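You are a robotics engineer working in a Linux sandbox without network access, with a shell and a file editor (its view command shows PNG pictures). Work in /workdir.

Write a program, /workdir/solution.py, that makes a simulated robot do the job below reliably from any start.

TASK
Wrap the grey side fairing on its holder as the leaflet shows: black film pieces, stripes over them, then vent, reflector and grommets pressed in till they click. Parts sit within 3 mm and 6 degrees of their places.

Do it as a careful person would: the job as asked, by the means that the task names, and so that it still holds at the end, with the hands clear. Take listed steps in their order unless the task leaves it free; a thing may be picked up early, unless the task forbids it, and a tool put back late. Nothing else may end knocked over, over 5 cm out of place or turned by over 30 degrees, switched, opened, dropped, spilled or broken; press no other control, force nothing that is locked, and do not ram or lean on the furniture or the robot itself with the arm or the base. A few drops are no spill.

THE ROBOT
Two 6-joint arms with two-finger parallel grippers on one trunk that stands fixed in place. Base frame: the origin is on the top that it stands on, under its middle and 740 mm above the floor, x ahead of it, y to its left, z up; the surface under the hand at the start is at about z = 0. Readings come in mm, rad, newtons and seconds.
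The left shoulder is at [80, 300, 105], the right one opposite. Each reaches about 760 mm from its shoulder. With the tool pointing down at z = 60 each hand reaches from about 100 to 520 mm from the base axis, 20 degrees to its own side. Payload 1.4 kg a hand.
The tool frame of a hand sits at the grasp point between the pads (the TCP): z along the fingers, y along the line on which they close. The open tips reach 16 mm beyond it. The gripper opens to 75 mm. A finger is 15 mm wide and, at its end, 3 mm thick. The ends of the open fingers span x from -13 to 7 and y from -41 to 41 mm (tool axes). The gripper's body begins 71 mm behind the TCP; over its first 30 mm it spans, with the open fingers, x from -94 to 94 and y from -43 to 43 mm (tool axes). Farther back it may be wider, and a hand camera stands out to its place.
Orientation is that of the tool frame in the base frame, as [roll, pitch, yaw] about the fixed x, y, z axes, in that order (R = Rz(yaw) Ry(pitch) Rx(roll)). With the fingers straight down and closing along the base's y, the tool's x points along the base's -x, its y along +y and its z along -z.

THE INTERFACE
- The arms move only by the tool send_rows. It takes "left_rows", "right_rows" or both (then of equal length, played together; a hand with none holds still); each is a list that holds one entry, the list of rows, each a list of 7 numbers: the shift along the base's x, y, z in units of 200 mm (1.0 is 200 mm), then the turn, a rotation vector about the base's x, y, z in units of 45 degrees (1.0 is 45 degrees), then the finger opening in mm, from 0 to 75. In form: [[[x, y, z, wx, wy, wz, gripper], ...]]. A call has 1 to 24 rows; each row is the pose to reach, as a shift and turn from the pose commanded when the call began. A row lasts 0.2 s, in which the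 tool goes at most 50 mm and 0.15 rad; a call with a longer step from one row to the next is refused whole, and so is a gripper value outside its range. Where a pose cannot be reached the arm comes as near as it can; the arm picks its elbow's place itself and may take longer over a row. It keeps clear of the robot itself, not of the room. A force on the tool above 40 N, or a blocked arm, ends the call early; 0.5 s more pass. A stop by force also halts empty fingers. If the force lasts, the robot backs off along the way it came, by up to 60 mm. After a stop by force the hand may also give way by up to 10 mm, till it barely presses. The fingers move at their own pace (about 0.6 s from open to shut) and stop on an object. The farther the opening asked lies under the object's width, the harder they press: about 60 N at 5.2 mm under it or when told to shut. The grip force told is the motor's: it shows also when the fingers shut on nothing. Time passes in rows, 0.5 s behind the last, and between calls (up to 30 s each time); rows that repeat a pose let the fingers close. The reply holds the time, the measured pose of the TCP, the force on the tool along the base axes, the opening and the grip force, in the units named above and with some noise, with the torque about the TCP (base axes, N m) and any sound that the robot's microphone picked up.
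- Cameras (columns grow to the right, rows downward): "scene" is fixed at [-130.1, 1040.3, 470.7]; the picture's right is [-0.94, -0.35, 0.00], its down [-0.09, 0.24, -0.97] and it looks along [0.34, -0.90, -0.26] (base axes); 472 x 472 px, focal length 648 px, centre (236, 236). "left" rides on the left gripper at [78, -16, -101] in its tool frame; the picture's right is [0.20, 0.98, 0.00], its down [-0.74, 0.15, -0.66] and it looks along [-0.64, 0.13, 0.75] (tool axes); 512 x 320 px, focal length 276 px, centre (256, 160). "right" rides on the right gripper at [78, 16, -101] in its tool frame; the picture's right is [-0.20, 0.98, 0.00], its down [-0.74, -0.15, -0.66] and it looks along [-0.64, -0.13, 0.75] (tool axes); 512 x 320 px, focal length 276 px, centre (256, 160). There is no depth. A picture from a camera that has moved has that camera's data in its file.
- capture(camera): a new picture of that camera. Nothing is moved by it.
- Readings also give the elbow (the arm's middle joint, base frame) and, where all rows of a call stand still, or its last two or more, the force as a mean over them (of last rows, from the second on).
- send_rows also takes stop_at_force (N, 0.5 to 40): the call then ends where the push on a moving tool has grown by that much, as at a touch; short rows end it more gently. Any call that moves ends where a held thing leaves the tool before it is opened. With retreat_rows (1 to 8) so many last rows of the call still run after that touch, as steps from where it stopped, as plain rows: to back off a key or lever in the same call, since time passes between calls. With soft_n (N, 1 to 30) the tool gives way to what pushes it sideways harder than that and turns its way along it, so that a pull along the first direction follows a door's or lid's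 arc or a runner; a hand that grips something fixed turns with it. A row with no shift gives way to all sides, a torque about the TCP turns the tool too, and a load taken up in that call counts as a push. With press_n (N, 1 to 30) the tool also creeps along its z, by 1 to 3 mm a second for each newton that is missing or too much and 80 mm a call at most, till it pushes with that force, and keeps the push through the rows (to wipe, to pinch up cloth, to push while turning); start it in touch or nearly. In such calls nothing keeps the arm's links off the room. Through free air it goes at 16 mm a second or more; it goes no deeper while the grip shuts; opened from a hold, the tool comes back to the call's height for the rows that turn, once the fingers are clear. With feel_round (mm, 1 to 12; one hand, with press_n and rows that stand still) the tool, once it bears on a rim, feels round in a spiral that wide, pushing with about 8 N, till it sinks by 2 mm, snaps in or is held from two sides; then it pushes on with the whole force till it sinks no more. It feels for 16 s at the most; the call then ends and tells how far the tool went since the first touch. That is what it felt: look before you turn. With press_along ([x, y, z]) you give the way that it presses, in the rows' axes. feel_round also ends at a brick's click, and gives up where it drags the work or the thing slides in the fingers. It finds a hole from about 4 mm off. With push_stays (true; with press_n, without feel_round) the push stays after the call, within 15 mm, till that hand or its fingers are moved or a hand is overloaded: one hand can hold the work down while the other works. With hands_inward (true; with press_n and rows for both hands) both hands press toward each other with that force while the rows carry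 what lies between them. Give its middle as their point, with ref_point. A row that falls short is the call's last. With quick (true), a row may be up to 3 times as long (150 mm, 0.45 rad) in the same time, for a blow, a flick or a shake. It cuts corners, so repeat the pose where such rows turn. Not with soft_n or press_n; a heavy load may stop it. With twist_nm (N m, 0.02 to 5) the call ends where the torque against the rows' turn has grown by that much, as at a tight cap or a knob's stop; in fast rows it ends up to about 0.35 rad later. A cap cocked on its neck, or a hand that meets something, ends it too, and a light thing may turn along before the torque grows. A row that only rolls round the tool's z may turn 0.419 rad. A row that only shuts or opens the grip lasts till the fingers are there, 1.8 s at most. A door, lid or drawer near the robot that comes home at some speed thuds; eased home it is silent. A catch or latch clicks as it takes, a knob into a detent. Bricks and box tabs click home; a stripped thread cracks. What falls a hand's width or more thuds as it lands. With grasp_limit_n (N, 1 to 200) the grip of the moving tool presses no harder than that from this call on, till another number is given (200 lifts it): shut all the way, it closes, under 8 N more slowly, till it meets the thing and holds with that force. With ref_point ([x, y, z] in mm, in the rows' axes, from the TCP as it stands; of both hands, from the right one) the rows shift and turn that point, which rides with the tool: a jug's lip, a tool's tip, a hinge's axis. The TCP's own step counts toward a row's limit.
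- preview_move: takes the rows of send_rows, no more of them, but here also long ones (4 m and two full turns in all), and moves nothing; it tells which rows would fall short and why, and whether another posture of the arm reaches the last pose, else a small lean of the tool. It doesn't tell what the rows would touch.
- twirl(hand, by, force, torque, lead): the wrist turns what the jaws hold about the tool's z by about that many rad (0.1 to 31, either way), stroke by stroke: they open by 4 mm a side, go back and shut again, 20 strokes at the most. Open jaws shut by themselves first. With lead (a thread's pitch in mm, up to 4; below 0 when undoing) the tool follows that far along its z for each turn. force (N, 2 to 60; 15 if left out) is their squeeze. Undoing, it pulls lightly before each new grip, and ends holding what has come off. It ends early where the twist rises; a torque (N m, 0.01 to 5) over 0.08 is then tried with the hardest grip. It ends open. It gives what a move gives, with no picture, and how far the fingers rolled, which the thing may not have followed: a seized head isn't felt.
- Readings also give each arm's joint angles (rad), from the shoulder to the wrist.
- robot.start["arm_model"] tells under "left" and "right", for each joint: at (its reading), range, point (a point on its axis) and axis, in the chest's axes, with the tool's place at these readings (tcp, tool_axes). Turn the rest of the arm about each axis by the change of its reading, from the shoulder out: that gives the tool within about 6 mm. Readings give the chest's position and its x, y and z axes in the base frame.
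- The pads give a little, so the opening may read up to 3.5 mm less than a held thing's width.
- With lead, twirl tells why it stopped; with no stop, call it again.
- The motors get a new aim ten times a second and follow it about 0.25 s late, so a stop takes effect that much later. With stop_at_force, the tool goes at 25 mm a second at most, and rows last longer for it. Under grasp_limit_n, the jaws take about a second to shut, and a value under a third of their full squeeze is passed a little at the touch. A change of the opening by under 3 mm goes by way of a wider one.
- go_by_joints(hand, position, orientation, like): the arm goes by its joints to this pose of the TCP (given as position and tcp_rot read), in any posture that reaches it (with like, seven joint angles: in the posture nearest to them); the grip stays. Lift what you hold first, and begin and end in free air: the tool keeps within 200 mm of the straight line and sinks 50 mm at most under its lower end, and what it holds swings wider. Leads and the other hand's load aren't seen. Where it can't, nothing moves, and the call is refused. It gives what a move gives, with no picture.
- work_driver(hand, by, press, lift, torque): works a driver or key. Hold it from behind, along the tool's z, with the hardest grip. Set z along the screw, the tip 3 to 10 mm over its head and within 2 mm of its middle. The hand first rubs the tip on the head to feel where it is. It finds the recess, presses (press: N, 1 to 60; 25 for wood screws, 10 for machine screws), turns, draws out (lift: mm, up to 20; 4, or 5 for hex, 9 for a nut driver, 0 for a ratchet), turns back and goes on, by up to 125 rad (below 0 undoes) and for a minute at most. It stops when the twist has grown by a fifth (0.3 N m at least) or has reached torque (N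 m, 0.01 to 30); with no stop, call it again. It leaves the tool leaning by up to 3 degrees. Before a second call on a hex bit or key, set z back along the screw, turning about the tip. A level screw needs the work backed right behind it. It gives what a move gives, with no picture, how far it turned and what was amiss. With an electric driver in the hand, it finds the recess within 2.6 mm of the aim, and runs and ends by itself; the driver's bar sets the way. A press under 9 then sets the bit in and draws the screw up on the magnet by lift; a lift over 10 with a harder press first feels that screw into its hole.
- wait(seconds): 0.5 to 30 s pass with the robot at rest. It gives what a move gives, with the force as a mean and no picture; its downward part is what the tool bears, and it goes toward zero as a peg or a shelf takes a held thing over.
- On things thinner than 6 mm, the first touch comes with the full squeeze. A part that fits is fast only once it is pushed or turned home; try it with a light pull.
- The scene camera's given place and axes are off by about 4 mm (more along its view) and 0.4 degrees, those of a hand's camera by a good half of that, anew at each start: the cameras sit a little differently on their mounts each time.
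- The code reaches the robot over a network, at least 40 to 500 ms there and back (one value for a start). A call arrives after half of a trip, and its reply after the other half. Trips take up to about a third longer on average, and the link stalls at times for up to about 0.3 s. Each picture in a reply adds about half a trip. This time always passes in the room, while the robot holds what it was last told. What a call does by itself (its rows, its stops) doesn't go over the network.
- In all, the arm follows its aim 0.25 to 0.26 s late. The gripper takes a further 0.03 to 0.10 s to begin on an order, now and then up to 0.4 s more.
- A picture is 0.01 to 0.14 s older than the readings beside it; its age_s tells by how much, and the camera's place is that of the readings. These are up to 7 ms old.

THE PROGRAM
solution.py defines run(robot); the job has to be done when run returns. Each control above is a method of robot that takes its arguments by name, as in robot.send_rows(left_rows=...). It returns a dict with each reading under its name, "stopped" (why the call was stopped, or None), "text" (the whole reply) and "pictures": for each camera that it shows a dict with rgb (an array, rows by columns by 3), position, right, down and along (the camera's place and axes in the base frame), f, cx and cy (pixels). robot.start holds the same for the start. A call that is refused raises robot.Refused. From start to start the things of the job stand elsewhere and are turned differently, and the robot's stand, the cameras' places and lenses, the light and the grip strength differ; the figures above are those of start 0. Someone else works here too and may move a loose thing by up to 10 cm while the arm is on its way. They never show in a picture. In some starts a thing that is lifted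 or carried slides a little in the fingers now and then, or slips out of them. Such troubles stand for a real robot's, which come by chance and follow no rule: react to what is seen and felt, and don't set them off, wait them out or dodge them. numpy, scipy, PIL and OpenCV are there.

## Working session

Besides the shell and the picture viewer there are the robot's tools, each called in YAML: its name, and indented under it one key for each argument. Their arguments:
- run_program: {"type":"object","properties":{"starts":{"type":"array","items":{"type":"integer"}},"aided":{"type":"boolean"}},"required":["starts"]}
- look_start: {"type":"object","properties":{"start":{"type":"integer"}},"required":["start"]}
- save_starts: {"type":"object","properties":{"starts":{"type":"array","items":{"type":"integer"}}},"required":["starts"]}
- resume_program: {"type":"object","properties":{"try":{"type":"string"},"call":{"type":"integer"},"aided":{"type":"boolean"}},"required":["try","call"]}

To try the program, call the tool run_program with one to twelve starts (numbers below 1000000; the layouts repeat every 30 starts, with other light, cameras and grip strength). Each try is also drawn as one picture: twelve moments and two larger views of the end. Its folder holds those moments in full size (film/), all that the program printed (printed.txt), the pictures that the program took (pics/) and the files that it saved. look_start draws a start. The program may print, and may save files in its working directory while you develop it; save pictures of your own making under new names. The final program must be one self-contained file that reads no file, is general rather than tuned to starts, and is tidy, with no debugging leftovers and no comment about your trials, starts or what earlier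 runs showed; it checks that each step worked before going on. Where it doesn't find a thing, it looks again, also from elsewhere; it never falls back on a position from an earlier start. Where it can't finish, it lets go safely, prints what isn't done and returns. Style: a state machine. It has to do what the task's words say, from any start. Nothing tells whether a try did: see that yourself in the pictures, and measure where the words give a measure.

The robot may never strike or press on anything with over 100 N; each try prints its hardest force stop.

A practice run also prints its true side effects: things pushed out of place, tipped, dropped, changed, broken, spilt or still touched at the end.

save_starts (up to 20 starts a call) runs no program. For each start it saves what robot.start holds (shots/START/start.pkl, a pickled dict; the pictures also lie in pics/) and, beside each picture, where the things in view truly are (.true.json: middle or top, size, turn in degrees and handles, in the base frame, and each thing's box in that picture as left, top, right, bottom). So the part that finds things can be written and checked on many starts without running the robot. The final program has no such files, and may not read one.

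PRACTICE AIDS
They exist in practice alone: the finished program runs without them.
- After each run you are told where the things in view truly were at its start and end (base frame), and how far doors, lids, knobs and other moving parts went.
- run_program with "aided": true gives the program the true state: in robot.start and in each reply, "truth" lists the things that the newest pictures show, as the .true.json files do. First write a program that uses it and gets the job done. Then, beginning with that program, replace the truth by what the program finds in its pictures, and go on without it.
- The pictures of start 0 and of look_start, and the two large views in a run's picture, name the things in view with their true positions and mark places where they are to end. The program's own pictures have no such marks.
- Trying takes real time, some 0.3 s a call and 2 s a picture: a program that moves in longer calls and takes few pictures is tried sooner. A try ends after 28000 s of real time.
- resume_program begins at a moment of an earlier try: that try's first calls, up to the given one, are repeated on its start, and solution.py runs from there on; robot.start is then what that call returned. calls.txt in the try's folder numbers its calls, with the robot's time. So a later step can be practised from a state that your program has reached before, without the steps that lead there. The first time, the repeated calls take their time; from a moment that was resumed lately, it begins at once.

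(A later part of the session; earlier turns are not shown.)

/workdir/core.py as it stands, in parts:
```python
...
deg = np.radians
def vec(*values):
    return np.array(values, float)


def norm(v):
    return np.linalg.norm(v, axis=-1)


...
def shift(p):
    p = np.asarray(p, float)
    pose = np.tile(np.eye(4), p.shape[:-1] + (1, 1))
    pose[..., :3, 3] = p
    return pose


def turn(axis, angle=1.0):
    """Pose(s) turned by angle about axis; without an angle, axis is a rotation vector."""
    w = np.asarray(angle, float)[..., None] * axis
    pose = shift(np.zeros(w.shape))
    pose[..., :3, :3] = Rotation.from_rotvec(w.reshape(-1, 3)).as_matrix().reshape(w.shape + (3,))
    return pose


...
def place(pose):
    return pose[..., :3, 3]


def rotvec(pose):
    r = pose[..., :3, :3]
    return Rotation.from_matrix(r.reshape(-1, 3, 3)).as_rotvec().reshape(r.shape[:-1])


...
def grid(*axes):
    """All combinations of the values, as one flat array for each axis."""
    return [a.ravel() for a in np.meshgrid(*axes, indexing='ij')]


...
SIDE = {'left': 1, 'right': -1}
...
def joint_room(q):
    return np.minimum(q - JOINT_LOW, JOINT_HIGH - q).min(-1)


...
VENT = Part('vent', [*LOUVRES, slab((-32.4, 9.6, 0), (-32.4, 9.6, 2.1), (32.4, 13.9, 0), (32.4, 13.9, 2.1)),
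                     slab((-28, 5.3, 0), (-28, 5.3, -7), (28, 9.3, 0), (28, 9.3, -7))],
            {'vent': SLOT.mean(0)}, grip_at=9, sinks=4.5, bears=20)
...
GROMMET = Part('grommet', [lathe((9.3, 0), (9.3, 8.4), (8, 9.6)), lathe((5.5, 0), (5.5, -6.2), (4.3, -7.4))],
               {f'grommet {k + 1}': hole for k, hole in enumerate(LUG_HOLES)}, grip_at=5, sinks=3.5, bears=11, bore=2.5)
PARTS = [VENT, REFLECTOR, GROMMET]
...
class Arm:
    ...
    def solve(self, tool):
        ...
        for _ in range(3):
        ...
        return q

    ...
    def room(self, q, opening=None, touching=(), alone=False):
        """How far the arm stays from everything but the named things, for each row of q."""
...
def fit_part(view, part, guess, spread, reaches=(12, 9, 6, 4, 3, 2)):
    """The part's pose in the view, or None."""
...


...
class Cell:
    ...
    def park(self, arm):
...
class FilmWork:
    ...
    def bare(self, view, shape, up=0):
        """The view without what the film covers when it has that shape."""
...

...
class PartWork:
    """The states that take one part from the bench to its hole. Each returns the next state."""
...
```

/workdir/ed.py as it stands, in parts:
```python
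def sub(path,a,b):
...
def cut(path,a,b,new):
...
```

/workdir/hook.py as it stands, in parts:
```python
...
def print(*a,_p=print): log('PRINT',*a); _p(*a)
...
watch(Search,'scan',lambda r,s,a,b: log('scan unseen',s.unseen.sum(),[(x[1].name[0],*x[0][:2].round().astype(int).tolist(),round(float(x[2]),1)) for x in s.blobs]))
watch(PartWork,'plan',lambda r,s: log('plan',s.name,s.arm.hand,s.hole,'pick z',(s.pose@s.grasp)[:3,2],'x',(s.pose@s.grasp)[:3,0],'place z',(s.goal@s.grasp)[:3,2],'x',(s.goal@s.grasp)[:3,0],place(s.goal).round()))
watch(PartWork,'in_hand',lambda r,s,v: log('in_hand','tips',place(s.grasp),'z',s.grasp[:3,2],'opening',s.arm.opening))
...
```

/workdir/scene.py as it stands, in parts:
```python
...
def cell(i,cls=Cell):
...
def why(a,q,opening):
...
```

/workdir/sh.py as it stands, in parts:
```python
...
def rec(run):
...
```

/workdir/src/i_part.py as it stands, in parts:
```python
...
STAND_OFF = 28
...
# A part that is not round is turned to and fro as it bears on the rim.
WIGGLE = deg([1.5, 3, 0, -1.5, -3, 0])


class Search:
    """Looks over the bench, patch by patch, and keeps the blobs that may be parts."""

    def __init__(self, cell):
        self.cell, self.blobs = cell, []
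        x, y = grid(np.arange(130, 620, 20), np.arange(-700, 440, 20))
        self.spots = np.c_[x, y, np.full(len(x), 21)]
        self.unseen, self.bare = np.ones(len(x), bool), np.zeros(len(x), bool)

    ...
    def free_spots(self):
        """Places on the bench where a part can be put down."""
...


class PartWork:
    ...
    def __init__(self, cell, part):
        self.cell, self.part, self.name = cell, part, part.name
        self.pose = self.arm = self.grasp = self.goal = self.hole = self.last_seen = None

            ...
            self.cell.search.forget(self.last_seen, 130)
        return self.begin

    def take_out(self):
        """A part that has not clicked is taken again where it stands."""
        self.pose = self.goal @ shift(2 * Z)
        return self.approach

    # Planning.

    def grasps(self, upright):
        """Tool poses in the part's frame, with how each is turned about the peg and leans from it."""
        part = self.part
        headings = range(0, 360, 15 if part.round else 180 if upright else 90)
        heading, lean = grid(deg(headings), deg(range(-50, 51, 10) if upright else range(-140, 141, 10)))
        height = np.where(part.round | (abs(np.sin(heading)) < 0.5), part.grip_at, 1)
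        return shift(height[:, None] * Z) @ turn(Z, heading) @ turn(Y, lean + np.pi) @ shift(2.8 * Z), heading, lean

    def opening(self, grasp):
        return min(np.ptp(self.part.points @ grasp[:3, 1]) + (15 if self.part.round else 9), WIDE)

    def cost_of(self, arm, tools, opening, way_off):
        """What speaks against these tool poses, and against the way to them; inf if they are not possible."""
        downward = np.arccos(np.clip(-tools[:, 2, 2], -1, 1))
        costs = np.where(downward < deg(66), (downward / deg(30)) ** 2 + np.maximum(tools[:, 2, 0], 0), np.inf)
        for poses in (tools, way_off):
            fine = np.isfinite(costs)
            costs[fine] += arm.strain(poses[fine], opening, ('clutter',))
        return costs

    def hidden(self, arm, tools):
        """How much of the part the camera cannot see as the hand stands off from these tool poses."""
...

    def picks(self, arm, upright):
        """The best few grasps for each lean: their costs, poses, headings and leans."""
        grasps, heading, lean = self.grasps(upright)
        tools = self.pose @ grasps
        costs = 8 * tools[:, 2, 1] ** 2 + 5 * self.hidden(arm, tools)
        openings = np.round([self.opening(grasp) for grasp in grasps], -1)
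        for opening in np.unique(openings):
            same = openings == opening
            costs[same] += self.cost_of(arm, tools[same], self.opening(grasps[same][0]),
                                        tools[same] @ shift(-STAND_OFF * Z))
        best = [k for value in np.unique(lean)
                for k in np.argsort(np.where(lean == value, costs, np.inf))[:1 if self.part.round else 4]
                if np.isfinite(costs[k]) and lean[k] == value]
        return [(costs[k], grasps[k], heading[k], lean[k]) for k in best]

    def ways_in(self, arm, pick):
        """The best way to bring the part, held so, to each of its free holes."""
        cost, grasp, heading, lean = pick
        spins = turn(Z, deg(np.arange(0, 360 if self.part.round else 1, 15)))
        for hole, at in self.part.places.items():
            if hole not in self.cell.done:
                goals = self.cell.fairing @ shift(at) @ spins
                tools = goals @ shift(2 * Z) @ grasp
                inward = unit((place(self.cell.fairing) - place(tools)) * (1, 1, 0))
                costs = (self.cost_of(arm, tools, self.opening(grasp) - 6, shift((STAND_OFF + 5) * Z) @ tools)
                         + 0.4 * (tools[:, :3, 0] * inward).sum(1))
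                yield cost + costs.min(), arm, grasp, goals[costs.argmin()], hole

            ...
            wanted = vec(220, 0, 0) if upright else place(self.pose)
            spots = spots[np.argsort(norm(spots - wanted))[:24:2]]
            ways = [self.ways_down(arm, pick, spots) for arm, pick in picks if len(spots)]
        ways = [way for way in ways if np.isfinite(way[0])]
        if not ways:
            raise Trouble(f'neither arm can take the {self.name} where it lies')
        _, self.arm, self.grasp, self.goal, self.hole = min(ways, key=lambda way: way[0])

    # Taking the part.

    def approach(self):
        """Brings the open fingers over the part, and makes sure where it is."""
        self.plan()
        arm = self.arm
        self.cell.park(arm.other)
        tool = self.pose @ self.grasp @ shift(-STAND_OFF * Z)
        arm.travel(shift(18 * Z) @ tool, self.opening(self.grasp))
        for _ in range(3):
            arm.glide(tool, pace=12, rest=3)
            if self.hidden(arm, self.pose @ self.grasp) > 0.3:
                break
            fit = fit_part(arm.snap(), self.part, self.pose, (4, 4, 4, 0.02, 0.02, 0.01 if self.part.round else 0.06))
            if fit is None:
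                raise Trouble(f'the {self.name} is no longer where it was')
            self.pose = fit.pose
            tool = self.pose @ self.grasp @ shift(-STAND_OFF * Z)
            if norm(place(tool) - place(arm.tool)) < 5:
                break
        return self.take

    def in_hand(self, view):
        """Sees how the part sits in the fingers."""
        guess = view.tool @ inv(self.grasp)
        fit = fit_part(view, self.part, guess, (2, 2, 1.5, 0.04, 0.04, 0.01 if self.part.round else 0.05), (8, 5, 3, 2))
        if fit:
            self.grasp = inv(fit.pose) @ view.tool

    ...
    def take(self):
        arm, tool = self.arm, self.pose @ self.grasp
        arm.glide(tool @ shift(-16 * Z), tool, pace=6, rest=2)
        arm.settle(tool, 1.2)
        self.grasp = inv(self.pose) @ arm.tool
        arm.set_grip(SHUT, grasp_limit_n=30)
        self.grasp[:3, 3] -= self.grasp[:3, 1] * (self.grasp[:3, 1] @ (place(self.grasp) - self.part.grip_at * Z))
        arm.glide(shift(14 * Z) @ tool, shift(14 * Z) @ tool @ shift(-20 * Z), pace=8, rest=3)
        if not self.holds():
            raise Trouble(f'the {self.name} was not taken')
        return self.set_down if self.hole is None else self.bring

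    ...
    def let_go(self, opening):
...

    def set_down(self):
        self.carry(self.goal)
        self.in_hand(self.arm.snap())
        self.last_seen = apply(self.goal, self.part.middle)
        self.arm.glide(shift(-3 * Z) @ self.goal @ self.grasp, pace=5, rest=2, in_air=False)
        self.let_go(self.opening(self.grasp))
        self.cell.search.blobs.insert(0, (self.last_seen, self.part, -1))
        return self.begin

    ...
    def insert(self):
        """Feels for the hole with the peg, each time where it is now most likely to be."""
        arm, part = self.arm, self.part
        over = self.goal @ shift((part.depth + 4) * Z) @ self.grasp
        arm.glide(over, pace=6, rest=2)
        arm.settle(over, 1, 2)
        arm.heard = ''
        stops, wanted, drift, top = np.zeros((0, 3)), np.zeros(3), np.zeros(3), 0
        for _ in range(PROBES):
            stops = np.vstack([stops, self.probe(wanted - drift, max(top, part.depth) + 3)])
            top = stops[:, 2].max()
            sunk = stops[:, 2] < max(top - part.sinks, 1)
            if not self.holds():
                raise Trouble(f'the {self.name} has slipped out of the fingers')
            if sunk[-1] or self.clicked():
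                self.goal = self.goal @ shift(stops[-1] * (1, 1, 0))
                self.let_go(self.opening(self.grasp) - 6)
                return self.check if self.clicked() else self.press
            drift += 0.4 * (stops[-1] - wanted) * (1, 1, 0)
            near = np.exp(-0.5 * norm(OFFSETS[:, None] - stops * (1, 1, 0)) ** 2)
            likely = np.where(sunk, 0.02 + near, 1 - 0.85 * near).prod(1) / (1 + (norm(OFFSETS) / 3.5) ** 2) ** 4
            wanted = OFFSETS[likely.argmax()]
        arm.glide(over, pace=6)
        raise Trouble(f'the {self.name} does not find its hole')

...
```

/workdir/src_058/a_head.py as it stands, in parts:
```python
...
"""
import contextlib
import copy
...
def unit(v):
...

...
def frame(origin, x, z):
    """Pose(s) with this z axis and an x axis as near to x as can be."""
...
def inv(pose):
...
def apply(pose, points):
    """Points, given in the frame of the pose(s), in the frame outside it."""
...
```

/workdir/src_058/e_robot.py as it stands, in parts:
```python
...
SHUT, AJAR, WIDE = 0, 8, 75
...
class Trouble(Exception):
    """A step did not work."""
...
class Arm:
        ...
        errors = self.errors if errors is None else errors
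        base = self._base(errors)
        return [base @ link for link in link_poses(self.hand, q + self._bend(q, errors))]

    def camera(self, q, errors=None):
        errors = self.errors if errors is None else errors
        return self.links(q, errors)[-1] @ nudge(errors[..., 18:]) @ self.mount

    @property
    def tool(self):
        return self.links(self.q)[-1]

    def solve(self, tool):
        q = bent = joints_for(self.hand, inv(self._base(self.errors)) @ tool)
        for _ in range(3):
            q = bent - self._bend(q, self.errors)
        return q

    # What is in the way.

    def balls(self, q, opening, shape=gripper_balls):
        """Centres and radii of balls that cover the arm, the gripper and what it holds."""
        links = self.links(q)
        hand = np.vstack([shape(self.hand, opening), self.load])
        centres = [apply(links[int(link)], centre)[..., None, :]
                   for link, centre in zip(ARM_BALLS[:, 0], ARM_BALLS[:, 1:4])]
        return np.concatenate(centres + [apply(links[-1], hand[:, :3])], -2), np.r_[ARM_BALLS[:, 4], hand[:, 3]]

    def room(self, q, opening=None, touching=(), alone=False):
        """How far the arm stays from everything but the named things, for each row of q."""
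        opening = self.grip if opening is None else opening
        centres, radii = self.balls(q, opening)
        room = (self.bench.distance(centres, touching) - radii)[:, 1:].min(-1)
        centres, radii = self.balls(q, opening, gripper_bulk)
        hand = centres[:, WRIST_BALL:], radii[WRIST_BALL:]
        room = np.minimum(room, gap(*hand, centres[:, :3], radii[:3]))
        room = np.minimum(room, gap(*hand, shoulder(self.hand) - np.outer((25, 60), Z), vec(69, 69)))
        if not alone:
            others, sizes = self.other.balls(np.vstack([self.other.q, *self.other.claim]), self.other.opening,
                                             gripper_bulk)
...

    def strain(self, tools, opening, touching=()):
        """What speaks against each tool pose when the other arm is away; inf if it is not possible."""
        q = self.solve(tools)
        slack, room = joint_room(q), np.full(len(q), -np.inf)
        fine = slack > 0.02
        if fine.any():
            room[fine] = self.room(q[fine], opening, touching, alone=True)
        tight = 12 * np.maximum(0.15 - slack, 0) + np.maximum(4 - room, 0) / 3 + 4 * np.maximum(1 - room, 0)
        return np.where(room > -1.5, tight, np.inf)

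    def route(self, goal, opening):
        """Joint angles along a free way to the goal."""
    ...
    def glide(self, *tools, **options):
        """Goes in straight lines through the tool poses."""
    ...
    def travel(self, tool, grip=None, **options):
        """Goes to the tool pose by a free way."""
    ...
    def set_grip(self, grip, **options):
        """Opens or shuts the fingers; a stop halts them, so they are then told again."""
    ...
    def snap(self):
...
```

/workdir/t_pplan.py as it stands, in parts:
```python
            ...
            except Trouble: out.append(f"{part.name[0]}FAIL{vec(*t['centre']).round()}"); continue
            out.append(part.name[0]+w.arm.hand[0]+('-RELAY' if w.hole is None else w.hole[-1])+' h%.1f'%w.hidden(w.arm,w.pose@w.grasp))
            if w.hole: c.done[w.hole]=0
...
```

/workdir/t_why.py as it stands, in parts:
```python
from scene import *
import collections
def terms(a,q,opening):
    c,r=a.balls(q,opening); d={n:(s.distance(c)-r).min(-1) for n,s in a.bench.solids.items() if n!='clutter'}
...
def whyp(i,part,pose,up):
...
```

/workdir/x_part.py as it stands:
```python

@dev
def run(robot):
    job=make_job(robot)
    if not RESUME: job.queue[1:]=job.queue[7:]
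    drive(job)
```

```bash
cd /workdir && cat > t_why2.py <<'E'
from t_why import *
U=lambda p,part,yaw=0,tilt=0: shift(p)@turn(Z,deg(yaw))@turn(X,deg(tilt))@shift(-part.middle)
for i,part,p in ((8,GROMMET,(556,-523,9)),(23,GROMMET,(429,-563,9)),(13,VENT,(149,255,10)),(26,VENT,(427,-18,11))):
    c=cell(i); t=min([t for t in c.things if part.name in t['name']],key=lambda t:norm(vec(*t['centre'])-p))
    print(i,t['centre'],t['yaw'],t['size'],'fairing',place(c.fairing),{h:(place(b),np.degrees(rotvec(b))[2].round()) for h,b in c.blocks.items()})
    print([(t['name'],t['centre'],t['yaw'],t['size']) for t in c.things if norm(vec(*t['centre'][:2])-p[:2])<230 and t['name'] in ('slotted rack','liner block','fittings board') or 'squee' in t['name']])
    whyp(i,part,U(p,part,t['yaw']),True)
E
python3 t_why2.py; ls shots/8/pics runs | head -20 | tr '\n' ' '
```

```text
8 [556.0, -523.0, 9.0] 159.0 [19.0, 19.0, 17.0] fairing [318. -91.   0.] {'left': (array([484., 255.,   0.]), np.float64(3.0)), 'right': (array([ 451., -378.,    0.]), np.float64(-6.0))}
[('orange felt squeegee', [241.0, -377.0, 5.0], -98.0, [100.0, 75.0, 9.0]), ('slotted rack', [385.0, -615.0, 9.0], -90.0, [124.0, 274.0, 18.0])]
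8 left z [-0.23 -0.6  -0.77] x [-0.27 -0.72  0.64] {'bench': -32, 'fairing': -18, 'holder': -24, 'board': -12, 'right block': -9, 'joint': -18}
8 left z [ 0.64 -0.07 -0.77] x [ 0.76 -0.08  0.64] {'bench': -32, 'fairing': -27, 'holder': -24, 'right block': -11, 'joint': -18}
8 right z [ 0.63  0.1  -0.77] x [-0.76 -0.12 -0.64] {'panels': -8, 'right block': -8}
8 right z [ 0.49  0.08 -0.87] x [-0.86 -0.14 -0.5 ] {'back': 4, 'right block': -9}
23 [429.0, -563.0, 9.0] -79.0 [19.0, 19.0, 17.0] fairing [ 318. -141.    0.] {'left': (array([377., 197.,   0.]), np.float64(-14.0)), 'right': (array([ 459., -430.,    0.]), np.float64(0.0))}
[('orange felt squeegee', [152.0, -404.0, 5.0], -109.0, [100.0, 75.0, 9.0]), ('slotted rack', [385.0, -665.0, 9.0], -90.0, [124.0, 274.0, 18.0])]
23 left z [ 0.61 -0.21 -0.77] x [ 0.72 -0.25  0.64] {'bench': -29, 'fairing': -21, 'holder': -25, 'joint': -27}
23 left z [ 0.5  -0.58 -0.64] x [-0.42  0.49 -0.77] {'bench': -31, 'fairing': -3, 'holder': -29, 'joint': -18}
23 right z [ 0. -0. -1.] x [-1.    0.07 -0.  ] {'panels': -6, 'right block': -8, 'joint': -1}
23 right z [ 0.17 -0.01 -0.98] x [-0.98  0.07 -0.17] {'panels': -5, 'right block': -9}
13 [149.0, 255.0, 10.0] 45.0 [65.0, 28.0, 19.0] fairing [318.   9.   0.] {'left': (array([426., 327.,   0.]), np.float64(4.0)), 'right': (array([ 427., -291.,    0.]), np.float64(-3.0))}
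[('orange felt squeegee', [262.0, -289.0, 5.0], -61.0, [100.0, 75.0, 9.0])]
13 left z [-0.35 -0.35 -0.87] x [-0.61 -0.61  0.5 ] {'left block': 5, 'own': -4}
13 left z [-0.24 -0.24 -0.94] x [-0.66 -0.66  0.34] {'own': -9}
13 right z [ 0.  0. -1.] x [-0.71 -0.71 -0.  ] {'bench': -10, 'pole': -9, 'joint': -18}
13 right z [ 0.12  0.12 -0.98] x [-0.7  -0.7  -0.17] {'bench': -2, 'pole': -19, 'joint': -18}
26 [427.0, -18.0, 11.0] -90.0 [65.0, 28.0, 19.0] fairing [318.   9.   0.] {'right': (array([ 434., -315.,    0.]), np.float64(-3.0)), 'left': (array([359., 386.,   0.]), np.float64(21.0))}
[('orange felt squeegee', [198.0, -274.0, 5.0], -73.0, [100.0, 75.0, 9.0])]
26 left z [ 0.   -0.17 -0.98] x [-0.    0.98 -0.17] {'holder': -6, 'board': -2}
26 left z [ 0.   -0.34 -0.94] x [-0.    0.94 -0.34] {'holder': -6, 'board': -2}
26 right z [-0.  0. -1.] x [ 0. -1. -0.] {'holder': -5, 'board': -1, 'joint': -4}
26 right z [-0.    0.17 -0.98] x [ 0.   -0.98 -0.17] {'holder': -6, 'board': -1}
runs: 002_start1 003_start9 005_start3 006_start3 007_start3 008_start3 009_start3 010_start3 011_start3 012_start3 013_start14 013_start3 013_start5 014_start3 015_start0 015_start20 015_start3 015_start7 016_start0 
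```

look_start:
  start: 23

```text
t: 0.0
left_position: [397.9, 296.0, 112.8]
left_tcp_rot: [-3.135, -0.017, 3.14]
left_ft_force: [0.9, -0.4, -0.5]
left_moment: [0.02, 0.02, 0.02]
left_opening: 75.0
left_gripper_force: 0.1
left_joint angles: [0.007, 0.447, 0.0, 1.326, 1.386, 1.564, 0.007]
left_elbow: [194.0, 299.0, 343.1]
right_position: [178.0, -533.8, 119.2]
right_tcp_rot: [-3.129, -0.007, 3.138]
right_ft_force: [-0.3, 0.4, -0.4]
right_moment: [0.02, 0.01, 0.03]
right_opening: 75.0
right_gripper_force: 0.0
right_joint angles: [-0.958, 0.042, 0.0, 1.806, 1.286, 1.583, -0.955]
right_elbow: [78.1, -325.0, 368.9]
chest position: [-0.0, -0.1, 105.0]
chest axes: [[1.0, 0.0, 0.0], [0.0, 1.0, 0.0], [0.0, 0.0, 1.0]]
pictures: runs/059_start23/pics/000_scene.png, runs/059_start23/pics/000_right.png, runs/059_start23/pics/000_left.png
```

```bash
cd /workdir && cat pv.py | head -40; python3 - <<'E'
import cv2,numpy as np
a=[cv2.imread(f'runs/059_start23/pics/000_{n}.png') for n in ('scene','right')]
print([x.shape for x in a])
cv2.imwrite('v/m.png',np.vstack([cv2.resize(a[1],None,fx=2,fy=2)]))
E
```

```text
"""the search and close-up views of run 031"""
from scene import *
from sh import rec
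from shots import sheet,gam,zoom
def load(i,run='031'):
    R=rec(f'{run}_start{i}'); views,F,blocks,focal=pickle.load(open(f'runs/{run}_start{i}/views.pkl','rb')); out=[]
    for tag,n,hand,cam,cov,wood,tool,truth in views:
        rgb=R[n][2]['pictures'][hand]['rgb']; v=View(rgb.astype(np.float32),wood,focal,cam); v.covered=cov; v.tool=tool; v.rgb=rgb; v.tag=tag; v.truth=truth; v.hand=hand; v.n=n; out.append(v)
    return out,F,blocks
LAY=(1,2,3,7,8,16,21,23,24,26,29)
def crop(v,p,half=32,sc=4):
    u=v.project(vec(*p)).round().astype(int); im=cv2.copyMakeBorder(v.rgb,100,100,100,100,0)
    return cv2.resize(gam(np.ascontiguousarray(im[u[1]+100-half:u[1]+100+half,u[0]+100-half:u[0]+100+half][::-1,::-1]),0.55),None,fx=sc,fy=sc,interpolation=cv2.INTER_CUBIC)
if __name__=='__main__':
    import sys
    ims=[];lab=[]
    for i in LAY:
        for v in load(i)[0]:
            if v.tag!='search' and sys.argv[1] in v.tag[0]: ims.append(crop(v,v.tag[1],int(sys.argv[2]),int(sys.argv[3]))); lab.append(f'{i} z{v.tag[1][2]:.0f}')
    sheet(ims,lab,cols=int(sys.argv[4]))
[(472, 472, 3), (320, 512, 3)]
```

View /workdir/v/m.png

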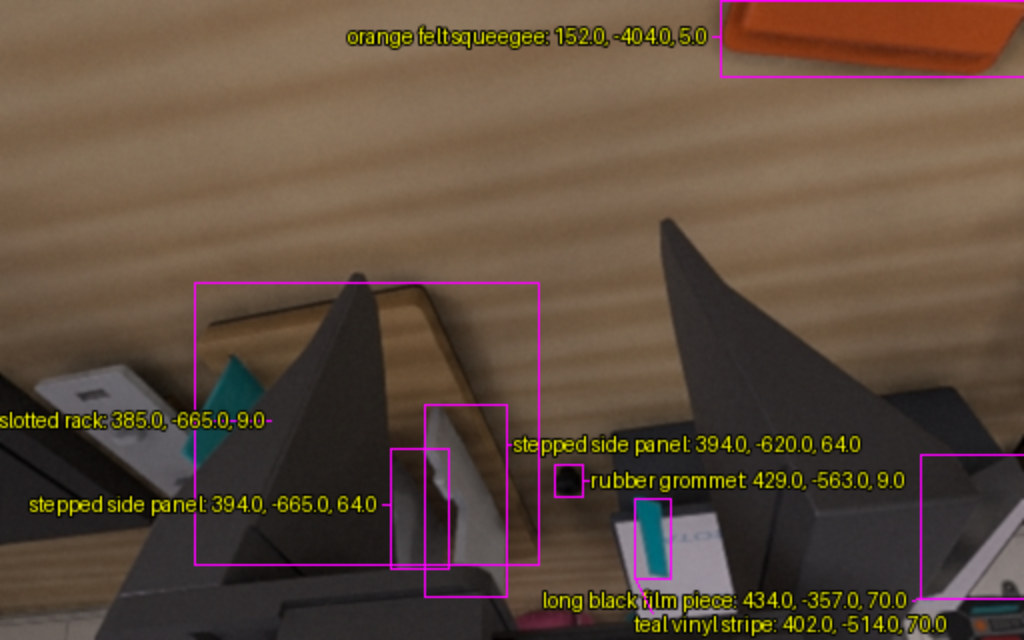

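```bash
cd /workdir && grep -n "^FINGER" -A4 src/b_arm.py; cat > t_why2.py <<'E'
from t_why import *
U=lambda p,part,yaw=0,tilt=0: shift(p)@turn(Z,deg(yaw))@turn(X,deg(tilt))@shift(-part.middle)
for i,part,p,hand in ((8,GROMMET,(556,-523,9),'right'),(23,GROMMET,(429,-563,9),'right'),(13,VENT,(149,255,10),'left')):
    c=cell(i); t=min([t for t in c.things if part.name in t['name']],key=lambda t:norm(vec(*t['centre'])-p))
    pose=U(p,part,t['yaw']); a=c.arms[hand]
    for extra in (15,8):
      for rolls in ([0],[-12,12],[-24,24]):
        h,l,r,o=grid(deg(range(0,360,5 if part.round else 180)),deg(range(-60,61,10)),deg(rolls),[0] if part.round else [0,-16,16])
        g=shift(part.grip_at*Z+o[:,None]*X)@turn(Z,h)@turn(X,r)@turn(Y,l+np.pi)@shift(2.8*Z); T=pose@g
        op=(18.6 if part.round else 22)+extra
        D=[terms(a,a.solve(T@shift(-k*Z)),op) for k in (0,28)]; d={n:np.minimum(D[0][n],D[1][n]) for n in D[0]}; d['joint']*=4; m=np.min([v for n,v in d.items() if n!='bench']+[d['bench']+3],0)
        for k in np.argsort(-m)[:2]: print(i,extra,rolls,'z',T[k,:3,2],'x',T[k,:3,0],o[k],{n:round(v[k]) for n,v in d.items() if v[k]<8})
E
python3 t_why2.py
```

```text
19:FINGER = np.array([(0, -6, 5.6, 0.2, 3.1), (-21.3, -24, 5.7, 0.4, 5.4), (-51, -51, 6.3, 2.4, 16.7),
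20-                   (-61, -66, 6, 2, 25), (-68, -90, 6, 0, 28), (-82, -93, 6, 0, 28)])
21-GRIPPER_BODY = ((-93, -44, -102), (5, 44, -80))
22-
23-
8 15 [0] z [ 0.49  0.12 -0.87] x [-0.84 -0.21 -0.5 ] 0 {'bench': 8, 'back': 3, 'panels': -3, 'rolls': 2, 'right block': -6}
8 15 [0] z [ 0.63  0.1  -0.77] x [-0.76 -0.12 -0.64] 0 {'bench': 7, 'back': 5, 'panels': -8, 'right block': -8}
8 15 [-12, 12] z [ 0.49  0.21 -0.85] x [-0.87  0.04 -0.49] 0 {'bench': 4, 'back': 4, 'panels': 0, 'rolls': 7, 'right block': -1}
8 15 [-12, 12] z [ 0.52  0.13 -0.85] x [-0.85  0.19 -0.49] 0 {'bench': 4, 'back': 7, 'rack': 7, 'panels': 3, 'right block': -2}
8 15 [-24, 24] z [ 0.38  0.13 -0.91] x [-0.33  0.95 -0.  ] 0 {'bench': 2, 'back': -2, 'rack': 4, 'panels': -2, 'sign': 8}
8 15 [-24, 24] z [ 0.43  0.04 -0.9 ] x [-0.42  0.9  -0.16] 0 {'bench': 1, 'back': -1, 'rack': 3, 'panels': -3}
8 8 [0] z [ 0.49  0.12 -0.87] x [-0.84 -0.21 -0.5 ] 0 {'bench': 8, 'back': 4, 'panels': -3, 'rolls': 3, 'right block': -2}
8 8 [0] z [ 0.49  0.08 -0.87] x [-0.86 -0.14 -0.5 ] 0 {'bench': 8, 'back': 5, 'panels': 8, 'rolls': 6, 'right block': -7}
8 8 [-12, 12] z [ 0.49  0.21 -0.85] x [-0.87  0.04 -0.49] 0 {'bench': 4, 'back': 4, 'panels': 0, 'rolls': 8, 'right block': 1}
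8 8 [-12, 12] z [ 0.37 -0.14 -0.92] x [-0.54  0.78 -0.33] 0 {'bench': 5, 'back': -1, 'rolls': 2, 'right block': 4}
8 8 [-24, 24] z [ 0.38  0.13 -0.91] x [-0.33  0.95 -0.  ] 0 {'bench': 4, 'back': -1, 'rack': 5, 'panels': -2}
8 8 [-24, 24] z [ 0.43  0.04 -0.9 ] x [-0.42  0.9  -0.16] 0 {'bench': 3, 'back': 0, 'rack': 5, 'panels': -3}
23 15 [0] z [ 0. -0. -1.] x [-1.    0.07 -0.  ] 0 {'panels': -6, 'right block': -8, 'joint': -5}
23 15 [0] z [ 0.17  0.   -0.98] x [-0.98 -0.02 -0.17] 0 {'panels': -2, 'right block': -8}
23 15 [-12, 12] z [ 0.32  0.23 -0.92] x [-0.32 -0.89 -0.33] 0 {'bench': 4, 'panels': -10, 'right block': -11}
23 15 [-12, 12] z [ 0.48  0.23 -0.85] x [-0.53 -0.7  -0.49] 0 {'bench': 4, 'panels': -11, 'right block': -12}
23 15 [-24, 24] z [ 0.3  -0.32 -0.9 ] x [ 0.47  0.87 -0.16] 0 {'bench': 1, 'panels': -12, 'right block': -10}
23 15 [-24, 24] z [ 0.63 -0.34 -0.7 ] x [-0.24  0.77 -0.59] 0 {'bench': 0, 'panels': -11, 'right block': -13}
23 8 [0] z [ 0.  0. -1.] x [-1.   -0.02 -0.  ] 0 {'panels': -2, 'right block': -5, 'joint': 2}
23 8 [0] z [ 0. -0. -1.] x [-1.    0.07 -0.  ] 0 {'panels': -6, 'right block': -5, 'joint': -5}
23 8 [-12, 12] z [ 0.65  0.14 -0.75] x [-0.63 -0.46 -0.63] 0 {'bench': 4, 'rack': 4, 'panels': -10, 'right block': -9}
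23 8 [-12, 12] z [ 0.5   0.19 -0.85] x [-0.59 -0.65 -0.49] 0 {'bench': 4, 'panels': -10, 'right block': -10}
23 8 [-24, 24] z [ 0.63 -0.34 -0.7 ] x [-0.24  0.77 -0.59] 0 {'bench': 1, 'panels': -10, 'right block': -12}
23 8 [-24, 24] z [ 0.32 -0.4  -0.86] x [ 0.28  0.91 -0.31] 0 {'bench': 2, 'panels': -12, 'right block': -10}
13 15 [0] z [-0.35 -0.35 -0.87] x [-0.61 -0.61  0.5 ] 16 {'left block': 4}
13 15 [0] z [-0.24 -0.24 -0.94] x [-0.66 -0.66  0.34] 16 {'own': 3}
13 15 [-12, 12] z [-0.38 -0.1  -0.92] x [-0.61 -0.71  0.33] 16 {'bench': 7}
13 15 [-12, 12] z [-0.27  0.02 -0.96] x [-0.67 -0.72  0.17] 16 {'own': 4}
13 15 [-24, 24] z [-0.29  0.29 -0.91] x [-0.71 -0.71 -0.  ] 16 {'bench': 5}
13 15 [-24, 24] z [-0.41  0.16 -0.9 ] x [-0.65 -0.75  0.16] 16 {'bench': 4}
13 8 [0] z [-0.35 -0.35 -0.87] x [-0.61 -0.61  0.5 ] 16 {'left block': 4}
13 8 [0] z [-0.24 -0.24 -0.94] x [-0.66 -0.66  0.34] 16 {'own': 3}
13 8 [-12, 12] z [-0.38 -0.1  -0.92] x [-0.61 -0.71  0.33] 16 {}
13 8 [-12, 12] z [-0.27  0.02 -0.96] x [-0.67 -0.72  0.17] 16 {'own': 4}
13 8 [-24, 24] z [-0.41  0.16 -0.9 ] x [-0.65 -0.75  0.16] 16 {'bench': 6}
13 8 [-24, 24] z [-0.29  0.29 -0.91] x [-0.71 -0.71 -0.  ] 16 {'bench': 7}
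```

```bash
cd /workdir && python3 - <<'E'
from ed import *
p='src/i_part.py'
cut(p,'    # Planning.','    def cost_of(','''    # Planning.

    def width(self, grasp):
        return np.ptp(self.part.points @ grasp[..., :3, 1, None], axis=-2)[..., 0] - (0 if self.part.round else 5)

''')
sub(p,'''def cost_of(self, arm, tools, opening, way_off):''','''def cost_of(self, arm, tools, opening, way_off):''')
sub(p,"arm.strain(poses[fine], opening, ('clutter',))","arm.strain(poses[fine], opening, ('clutter',), brushing=6)")
cut(p,'    def picks(self, arm, upright):','    def ways_in(','''    def picks(self, arm, upright):
        """The best way to take the part with each different hold on it."""
        part = self.part
        heading, lean, along, roll, slack = grid(
            deg(range(0, 360, 10 if part.round else 180 if upright else 90)),
            deg(range(-50, 51, 10) if upright else range(-140, 141, 10)),
            [0, -16, 16] if upright and not part.round else [0], deg([0, -12, 12]), (15, 8))
        height = np.where(part.round | (abs(np.sin(heading)) < 0.5), part.grip_at, 1)
        grasps = shift(np.c_[along, 0 * along, height]) @ turn(Z, heading) @ turn(Y, lean + np.pi) @ shift(2.8 * Z)
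        tools = self.pose @ grasps @ turn(X, roll)
        openings = np.minimum(self.width(grasps) + slack, WIDE).round()
        costs = (8 * (self.pose @ grasps)[:, 2, 1] ** 2 + abs(along) / 5 + 4 * (roll != 0) + 2 * (slack < 15)
                 + 5 * self.hidden(arm, tools))
        for opening in np.unique(openings):
            same = openings == opening
            costs[same] += self.cost_of(arm, tools[same], opening, tools[same] @ shift(-STAND_OFF * Z))
        order = np.argsort(costs)
        best = order[np.unique(np.c_[lean, along, heading * (not part.round)][order], axis=0, return_index=True)[1]]
        return [Pick(costs[k], arm, grasps[k], roll[k], openings[k], heading[k], lean[k])
                for k in best if np.isfinite(costs[k])]

''')
cut(p,'    def ways_in(','    # Taking the part.','''    def ways_in(self, pick):
        """The best way to bring the part, held so, to each of its free holes."""
        spins = turn(Z, deg(np.arange(0, 360 if self.part.round else 1, 15)))
        for hole, at in self.part.places.items():
            if hole not in self.cell.done:
                goals = self.cell.fairing @ shift(at) @ spins
                tools = goals @ shift(2 * Z) @ pick.grasp
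                inward = unit((place(self.cell.fairing) - place(tools)) * (1, 1, 0))
                costs = (self.cost_of(pick.arm, tools, self.width(pick.grasp) + 8, shift((STAND_OFF + 5) * Z) @ tools)
                         + 0.4 * (tools[:, :3, 0] * inward).sum(1))
                yield pick.cost + costs.min(), pick, goals[costs.argmin()], hole

    def way_down(self, pick, spots):
        """The best way to put the part, held so, down on one of the spots as upright as can be."""
        tilt = pick.lean - np.clip(pick.lean, -deg(50), deg(50))
        attitudes = turn(Z, deg(np.arange(0, 360, 30))) @ turn(Y, -tilt) @ turn(Z, -pick.heading)
        height = 1 - apply(attitudes[0], self.part.points)[:, 2].min()
        goals = (shift(spots + height * Z)[:, None] @ attitudes).reshape(-1, 4, 4)
        costs = self.cost_of(pick.arm, goals @ pick.grasp, pick.opening, shift(STAND_OFF * Z) @ goals @ pick.grasp)
        costs += norm(place(goals) - place(self.pose)) / 300
        return pick.cost + costs.min() + 20 * abs(tilt), pick, goals[costs.argmin()], None

    def plan(self):
        """Chooses arm, grasp and hole. A part that lies, or that must change hands, is put down first."""
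        upright = self.pose[2, 2] > np.cos(deg(12))
        picks = [pick for arm in self.cell.arms.values() for pick in self.picks(arm, upright)]
        ways = [way for pick in picks if upright for way in self.ways_in(pick)]
        if min((way[0] for way in ways), default=np.inf) > min((pick.cost for pick in picks), default=0) + 14:
            spots = self.cell.search.free_spots()
            wanted = vec(220, 0, 0) if upright else place(self.pose)
            spots = spots[np.argsort(norm(spots - wanted))[:24:2]]
            ways = [self.way_down(pick, spots) for pick in picks if len(spots)]
        ways = [way for way in ways if np.isfinite(way[0])]
        if not ways:
            raise Trouble(f'neither arm can take the {self.name} where it lies')
        _, self.pick, self.goal, self.hole = min(ways, key=lambda way: way[0])
        self.arm, self.grasp = self.pick.arm, self.pick.grasp

''')
sub(p,'''class Search:''','''# A way to take a part. grasp is the tool's pose in the part's frame, turned about the peg by heading and
# leaning from it by lean. The hand comes to the part rolled sideways; the part rights itself in the pads.
Pick = collections.namedtuple('Pick', 'cost arm grasp roll opening heading lean')


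class Search:''')
s=open(p).read().replace('WIGGLE = deg([1.5, 3, 0, -1.5, -3, 0])\n\n\n#','WIGGLE = deg([1.5, 3, 0, -1.5, -3, 0])\n\n#'); open(p,'w').write(s)
sub(p,'self.pose = self.arm = self.grasp','self.pose = self.pick = self.arm = self.grasp')
cut(p,'    def approach(self):','    def in_hand(','''    @property
    def taking(self):
        """The tool's pose as it takes the part."""
        return self.pose @ self.pick.grasp @ turn(X, self.pick.roll)

    def approach(self):
        """Brings the open fingers over the part, and makes sure where it is."""
        self.plan()
        arm, off = self.arm, shift(-STAND_OFF * Z)
        self.cell.park(arm.other)
        arm.travel(shift(18 * Z) @ self.taking @ off, self.pick.opening)
        for _ in range(3):
            arm.glide(self.taking @ off, pace=12, rest=3)
            if self.hidden(arm, self.taking) > 0.3:
                break
            fit = fit_part(arm.snap(), self.part, self.pose, (4, 4, 4, 0.02, 0.02, 0.01 if self.part.round else 0.06))
            if fit is None:
                raise Trouble(f'the {self.name} is no longer where it was')
            self.pose = fit.pose
            if norm(place(self.taking @ off) - place(arm.tool)) < 5:
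                break
        return self.take

''')
sub(p,'''        arm, tool = self.arm, self.pose @ self.grasp
''','''        arm, tool = self.arm, self.taking
''')
sub(p,'''        self.grasp = inv(self.pose) @ arm.tool
        arm.set_grip(SHUT, grasp_limit_n=30)
        self.grasp[:3, 3] -= self.grasp[:3, 1] * (self.grasp[:3, 1] @ (place(self.grasp) - self.part.grip_at * Z))
''','''        self.grasp = self.pick.grasp @ shift(place(inv(tool) @ arm.tool) * (1, 0, 1))
        arm.set_grip(SHUT, grasp_limit_n=30)
''')
sub(p,"self.let_go(self.opening(self.grasp))","self.let_go(self.pick.opening)")
sub(p,"self.let_go(self.opening(self.grasp) - 6)","self.let_go(self.width(self.grasp) + 8)")
p='src/e_robot.py'
sub(p,'def strain(self, tools, opening, touching=()):','def strain(self, tools, opening, touching=(), brushing=1.5):')
sub(p,'np.where(room > -1.5, tight, np.inf)','np.where(room > -brushing, tight, np.inf)')
sub('src/a_head.py','import contextlib','import collections\nimport contextlib')
sub('hook.py',"'pick z',(s.pose@s.grasp)[:3,2],'x',(s.pose@s.grasp)[:3,0],","'cost %.1f lean %.0f roll %.0f op %.0f'%(s.pick.cost,np.degrees(s.pick.lean),np.degrees(s.pick.roll),s.pick.opening),'pick z',s.taking[:3,2],'x',s.taking[:3,0],")
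sub('t_pplan.py',"""' h%.1f'%w.hidden(w.arm,w.pose@w.grasp))""","""' c%.0f l%.0f'%(w.pick.cost,np.degrees(w.pick.lean))+('r' if w.pick.roll else '')+('n' if w.pick.opening<w.width(w.grasp)+12 else '')+('h' if w.hidden(w.arm,w.taking)>.3 else ''))
            a=w.arm; a.q=a.solve(frame(vec(330,380*SIDE[a.hand],210),-X,vec(.55,.15*SIDE[a.hand],-.82))); o=a.other; o.q=o.solve(frame(vec(330,380*SIDE[o.hand],210),-X,vec(.55,.15*SIDE[o.hand],-.82)))
            try:
                a.q=a.route(a.solve(shift(18*Z)@w.taking@shift(-28*Z)),w.pick.opening)[-1]; a.route(a.solve(shift(33*Z)@w.goal@w.grasp),20)
            except Trouble: out[-1]+=' NOWAY'""")
E
head -22 src/a_head.py; python3 build.py && time timeout 560 python3 t_pplan.py 8 13 23 16 7 15 21 18 19
```

```text
"""Wraps the grey side fairing: four black films, two stripes, then vent, reflector and grommets.

The job is a state machine (class Job, at the end). Everything is found with the hand cameras by
fitting shape models to edges in the pictures; the fits to the fairing also calibrate the arms.
Lengths are in mm, angles in rad, poses are 4 x 4 matrices in the base frame. A tool pose has
its origin between the fingertips.
"""
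import collections
import contextlib
import copy
import functools
import itertools

import cv2
import numpy as np
from scipy.optimize import minimize
from scipy.sparse.csgraph import dijkstra
from scipy.spatial.transform import Rotation

# ---------------------------------------------------------------------------------- geometry

X, Y, Z = np.eye(3)
8 5 vlt c0 l-10|rlr c0 l-20|gr2 c0 l0|gr3 c0 l0|gr1 c11 l-30rn
13 5 vl-RELAY c4 l20|rlr c0 l-20|gl3 c0 l0|gl1 c0 l-10|gr2 c0 l-10 NOWAY
23 5 vrt c0 l0|rrr c1 l0 NOWAY|gr2 c0 l0|gr3 c1 l10|gr1 c45 l0n NOWAY
16 5 vlt c10 l-10r|rrr c1 l-30|gr2 c0 l0|gr3 c0 l0|gr1 c0 l0
7 5 vrt c0 l0|rrr c0 l0|gr2 c0 l0|gr3 c0 l0|gr1 c0 l0
15 5 vlt c0 l-20|rrr c1 l-30|gr2 c0 l-20 NOWAY|gr3 c0 l10|gr1 c0 l-10
21 5 vlt c0 l-20|rrr c1 l-20|gr2 c0 l0|gr3 c0 l0|gr1 c0 l10
18 4 vlt c0 l-10|rrr c4 l0r|gr2 c0 l-10|gr3 c0 l10
19 4 vrt c0 l-20|rrr c0 l-20 NOWAY|gr2 c0 l0|gl3 c0 l-10
real	1m34.645s
user	1m34.411s
sys	0m0.361s
```

```bash
cd /workdir && cat > t_way.py <<'E'
from t_why import *
import sys
for i,name,k in ((13,'grommet',2),(23,'reflector',0),(23,'grommet',2),(15,'grommet',0),(19,'reflector',0)):
    c=cell(i); c.search.bare[:]=True; part=[p for p in PARTS if p.name==name][0]; t=[t for t in c.things if name in t['name']][k]
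    w=PartWork(c,part); w.pose=shift(t['centre'])@turn(Z,deg(t['yaw']))@shift(-part.middle); w.plan(); a=w.arm
    for b in c.arms.values(): b.q=b.solve(frame(vec(330,380*SIDE[b.hand],210),-X,vec(.55,.15*SIDE[b.hand],-.82)))
    print(i,t['centre'],'park',why(a,a.q,30))
    for T,o in ((shift(18*Z)@w.taking@shift(-28*Z),w.pick.opening),(shift(33*Z)@w.goal@w.grasp,20)):
        q=a.solve(T); print('  ',why(a,q,o),a.room(q[None],o))
        try: print('   ok',len(a.route(q,o)))
        except Trouble: print('   NOWAY')
        a.q=q
E
python3 t_way.py; sed -n 1,18p src/b_arm.py
```

```text
13 [522.0, -113.0, 9.0] park q [-13. -19. 102.  62.   1. -17.] jroom 0.45 room 83.3 clutter 118.1 ball 0/168
   q [22. 66. 14. 91.  4. 20.] jroom -0.16 room -inf clutter 30.0 ball 17/168 [-inf]
   NOWAY
   q [ 37.  13. 101.  61.  -8. -53.] jroom 0.48 room 34.4 clutter 34.4 ball 19/168 [34.37]
   NOWAY
23 [536.0, -166.0, 10.0] park q [-13. -19. 102.  62.   1. -17.] jroom 0.45 room 83.3 clutter 118.1 ball 0/168
   q [  21.   53.   39.   87.   -0. -108.] jroom 0.01 room -inf clutter 32.0 ball 13/168 [-inf]
   NOWAY
   q [ 34.   9. 102.  69.  -0. -61.] jroom 0.34 room 34.0 fairing 34.0 ball 13/168 [34.]
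   ok 28
23 [429.0, -563.0, 9.0] park q [-13. -19. 102.  62.   1. -17.] jroom 0.45 room 83.3 clutter 118.1 ball 0/168
   q [-32.  60.  27.  93.  -0. -33.] jroom -0.10 room -inf panels 4.1 ball 128/168 [-inf]
   NOWAY
   q [ 17.   2. 114.  64.  -0. -78.] jroom 0.42 room 35.3 clutter 35.3 ball 13/168 [35.3]
   NOWAY
15 [537.0, -57.0, 9.0] park q [-13. -19. 102.  62.   1. -17.] jroom 0.45 room 83.3 clutter 118.1 ball 0/168
   q [29. 62. 23. 79. 12. 36.] jroom -0.00 room -inf clutter 28.7 ball 17/168 [-inf]
   NOWAY
   q [  4.   2. 113.  67. -20. -97.] jroom 0.36 room 33.6 clutter 33.6 ball 17/168 [33.55]
   ok 52
19 [528.0, -15.0, 10.0] park q [-13. -19. 102.  62.   1. -17.] jroom 0.45 room 83.3 clutter 118.1 ball 0/168
   q [31. 64. 19. 77.  1.  2.] jroom -0.07 room -inf clutter 28.6 ball 17/168 [-inf]
   NOWAY
   q [ 39.  12.  98.  60. -17. -60.] jroom 0.49 room 32.3 fairing 32.3 ball 17/168 [32.25]
   NOWAY
# --------------------------------------------------------------------------- shape of an arm

SIDE = {'left': 1, 'right': -1}
JOINT_AXES = (Z, Y, Y, Y, X, Z)
JOINT_LOW = vec(-2.58, -1.535, 0.40, -1.535, -1.535, -2.059)
JOINT_HIGH = vec(2.58, 2.059, 3.054, 1.535, 1.535, 2.059)
LINKS = np.array([(20, 0, 0), (0, 0, 264.03), (-60.03, 0, 245), (0, 0, 74.04), (0, 0, 0)], float)
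WRIST_TO_TIP = vec(44, 0, 182.28)
TIP_TO_TCP = shift([0, 0, -16])
LINK_MASSES = ((1, 1.4, (0, 0, 132)), (2, 1.0, (-30, 0, 122)), (3, 0.45, (0, 0, 37)),
               (4, 0.4, (0, 0, 0)), (5, 0.7, (15, 0, 70)))
# Balls (link, x, y, z, radius) that cover the arm behind the gripper.
ARM_BALLS = np.array([(1, 0, 0, 90, 48), (1, 0, 0, 150, 48), (1, 0, 0, 210, 52), (2, -15, 0, 0, 68),
                      (2, -60, 0, 50, 52), (2, -60, 0, 105, 44), (2, -60, 0, 155, 42),
                      (2, -60, 0, 200, 42), (3, 0, 0, 0, 50), (3, -62, 0, 66, 54),
                      (5, 0, 0, -5, 40), (5, 0, 0, 28, 38), (5, 0, 0, 60, 38)], float)
WRIST_BALL = 9
# Cuts through a finger of the shut gripper: z, then from where to where it reaches in x and in y.
```

```bash
cd /workdir && python3 - <<'E'
from ed import *
p='src/i_part.py'
sub(p,'''        arm.travel(shift(18 * Z) @ self.taking @ off, self.pick.opening)
''','''        above = shift(np.outer((18, 9, 0), Z)) @ self.taking @ off
        arm.travel(above[np.argmax(joint_room(arm.solve(above)) > 0.015)], self.pick.opening)
''')
sub(p,"arm.glide(shift(14 * Z) @ tool, shift(14 * Z) @ tool @ shift(-20 * Z), pace=8, rest=3)","arm.glide(shift(10 * Z) @ tool, shift(5 * Z) @ tool @ shift(-STAND_OFF * Z), pace=8, rest=3)")
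sub('t_pplan.py',"shift(18*Z)@w.taking@shift(-28*Z)","w.taking@shift(-28*Z)")
E
python3 build.py && timeout 300 python3 t_pplan.py 13 23; python3 build.py dev x_part.py; rm -rf cnt/*
```

```text
13 5 vl-RELAY c4 l20|rlr c0 l-20|gl3 c0 l0|gl1 c0 l-10|gr2 c0 l-10
23 5 vrt c0 l0|rrr c1 l0|gr2 c0 l0|gr3 c1 l10|gr1 c45 l0n
```

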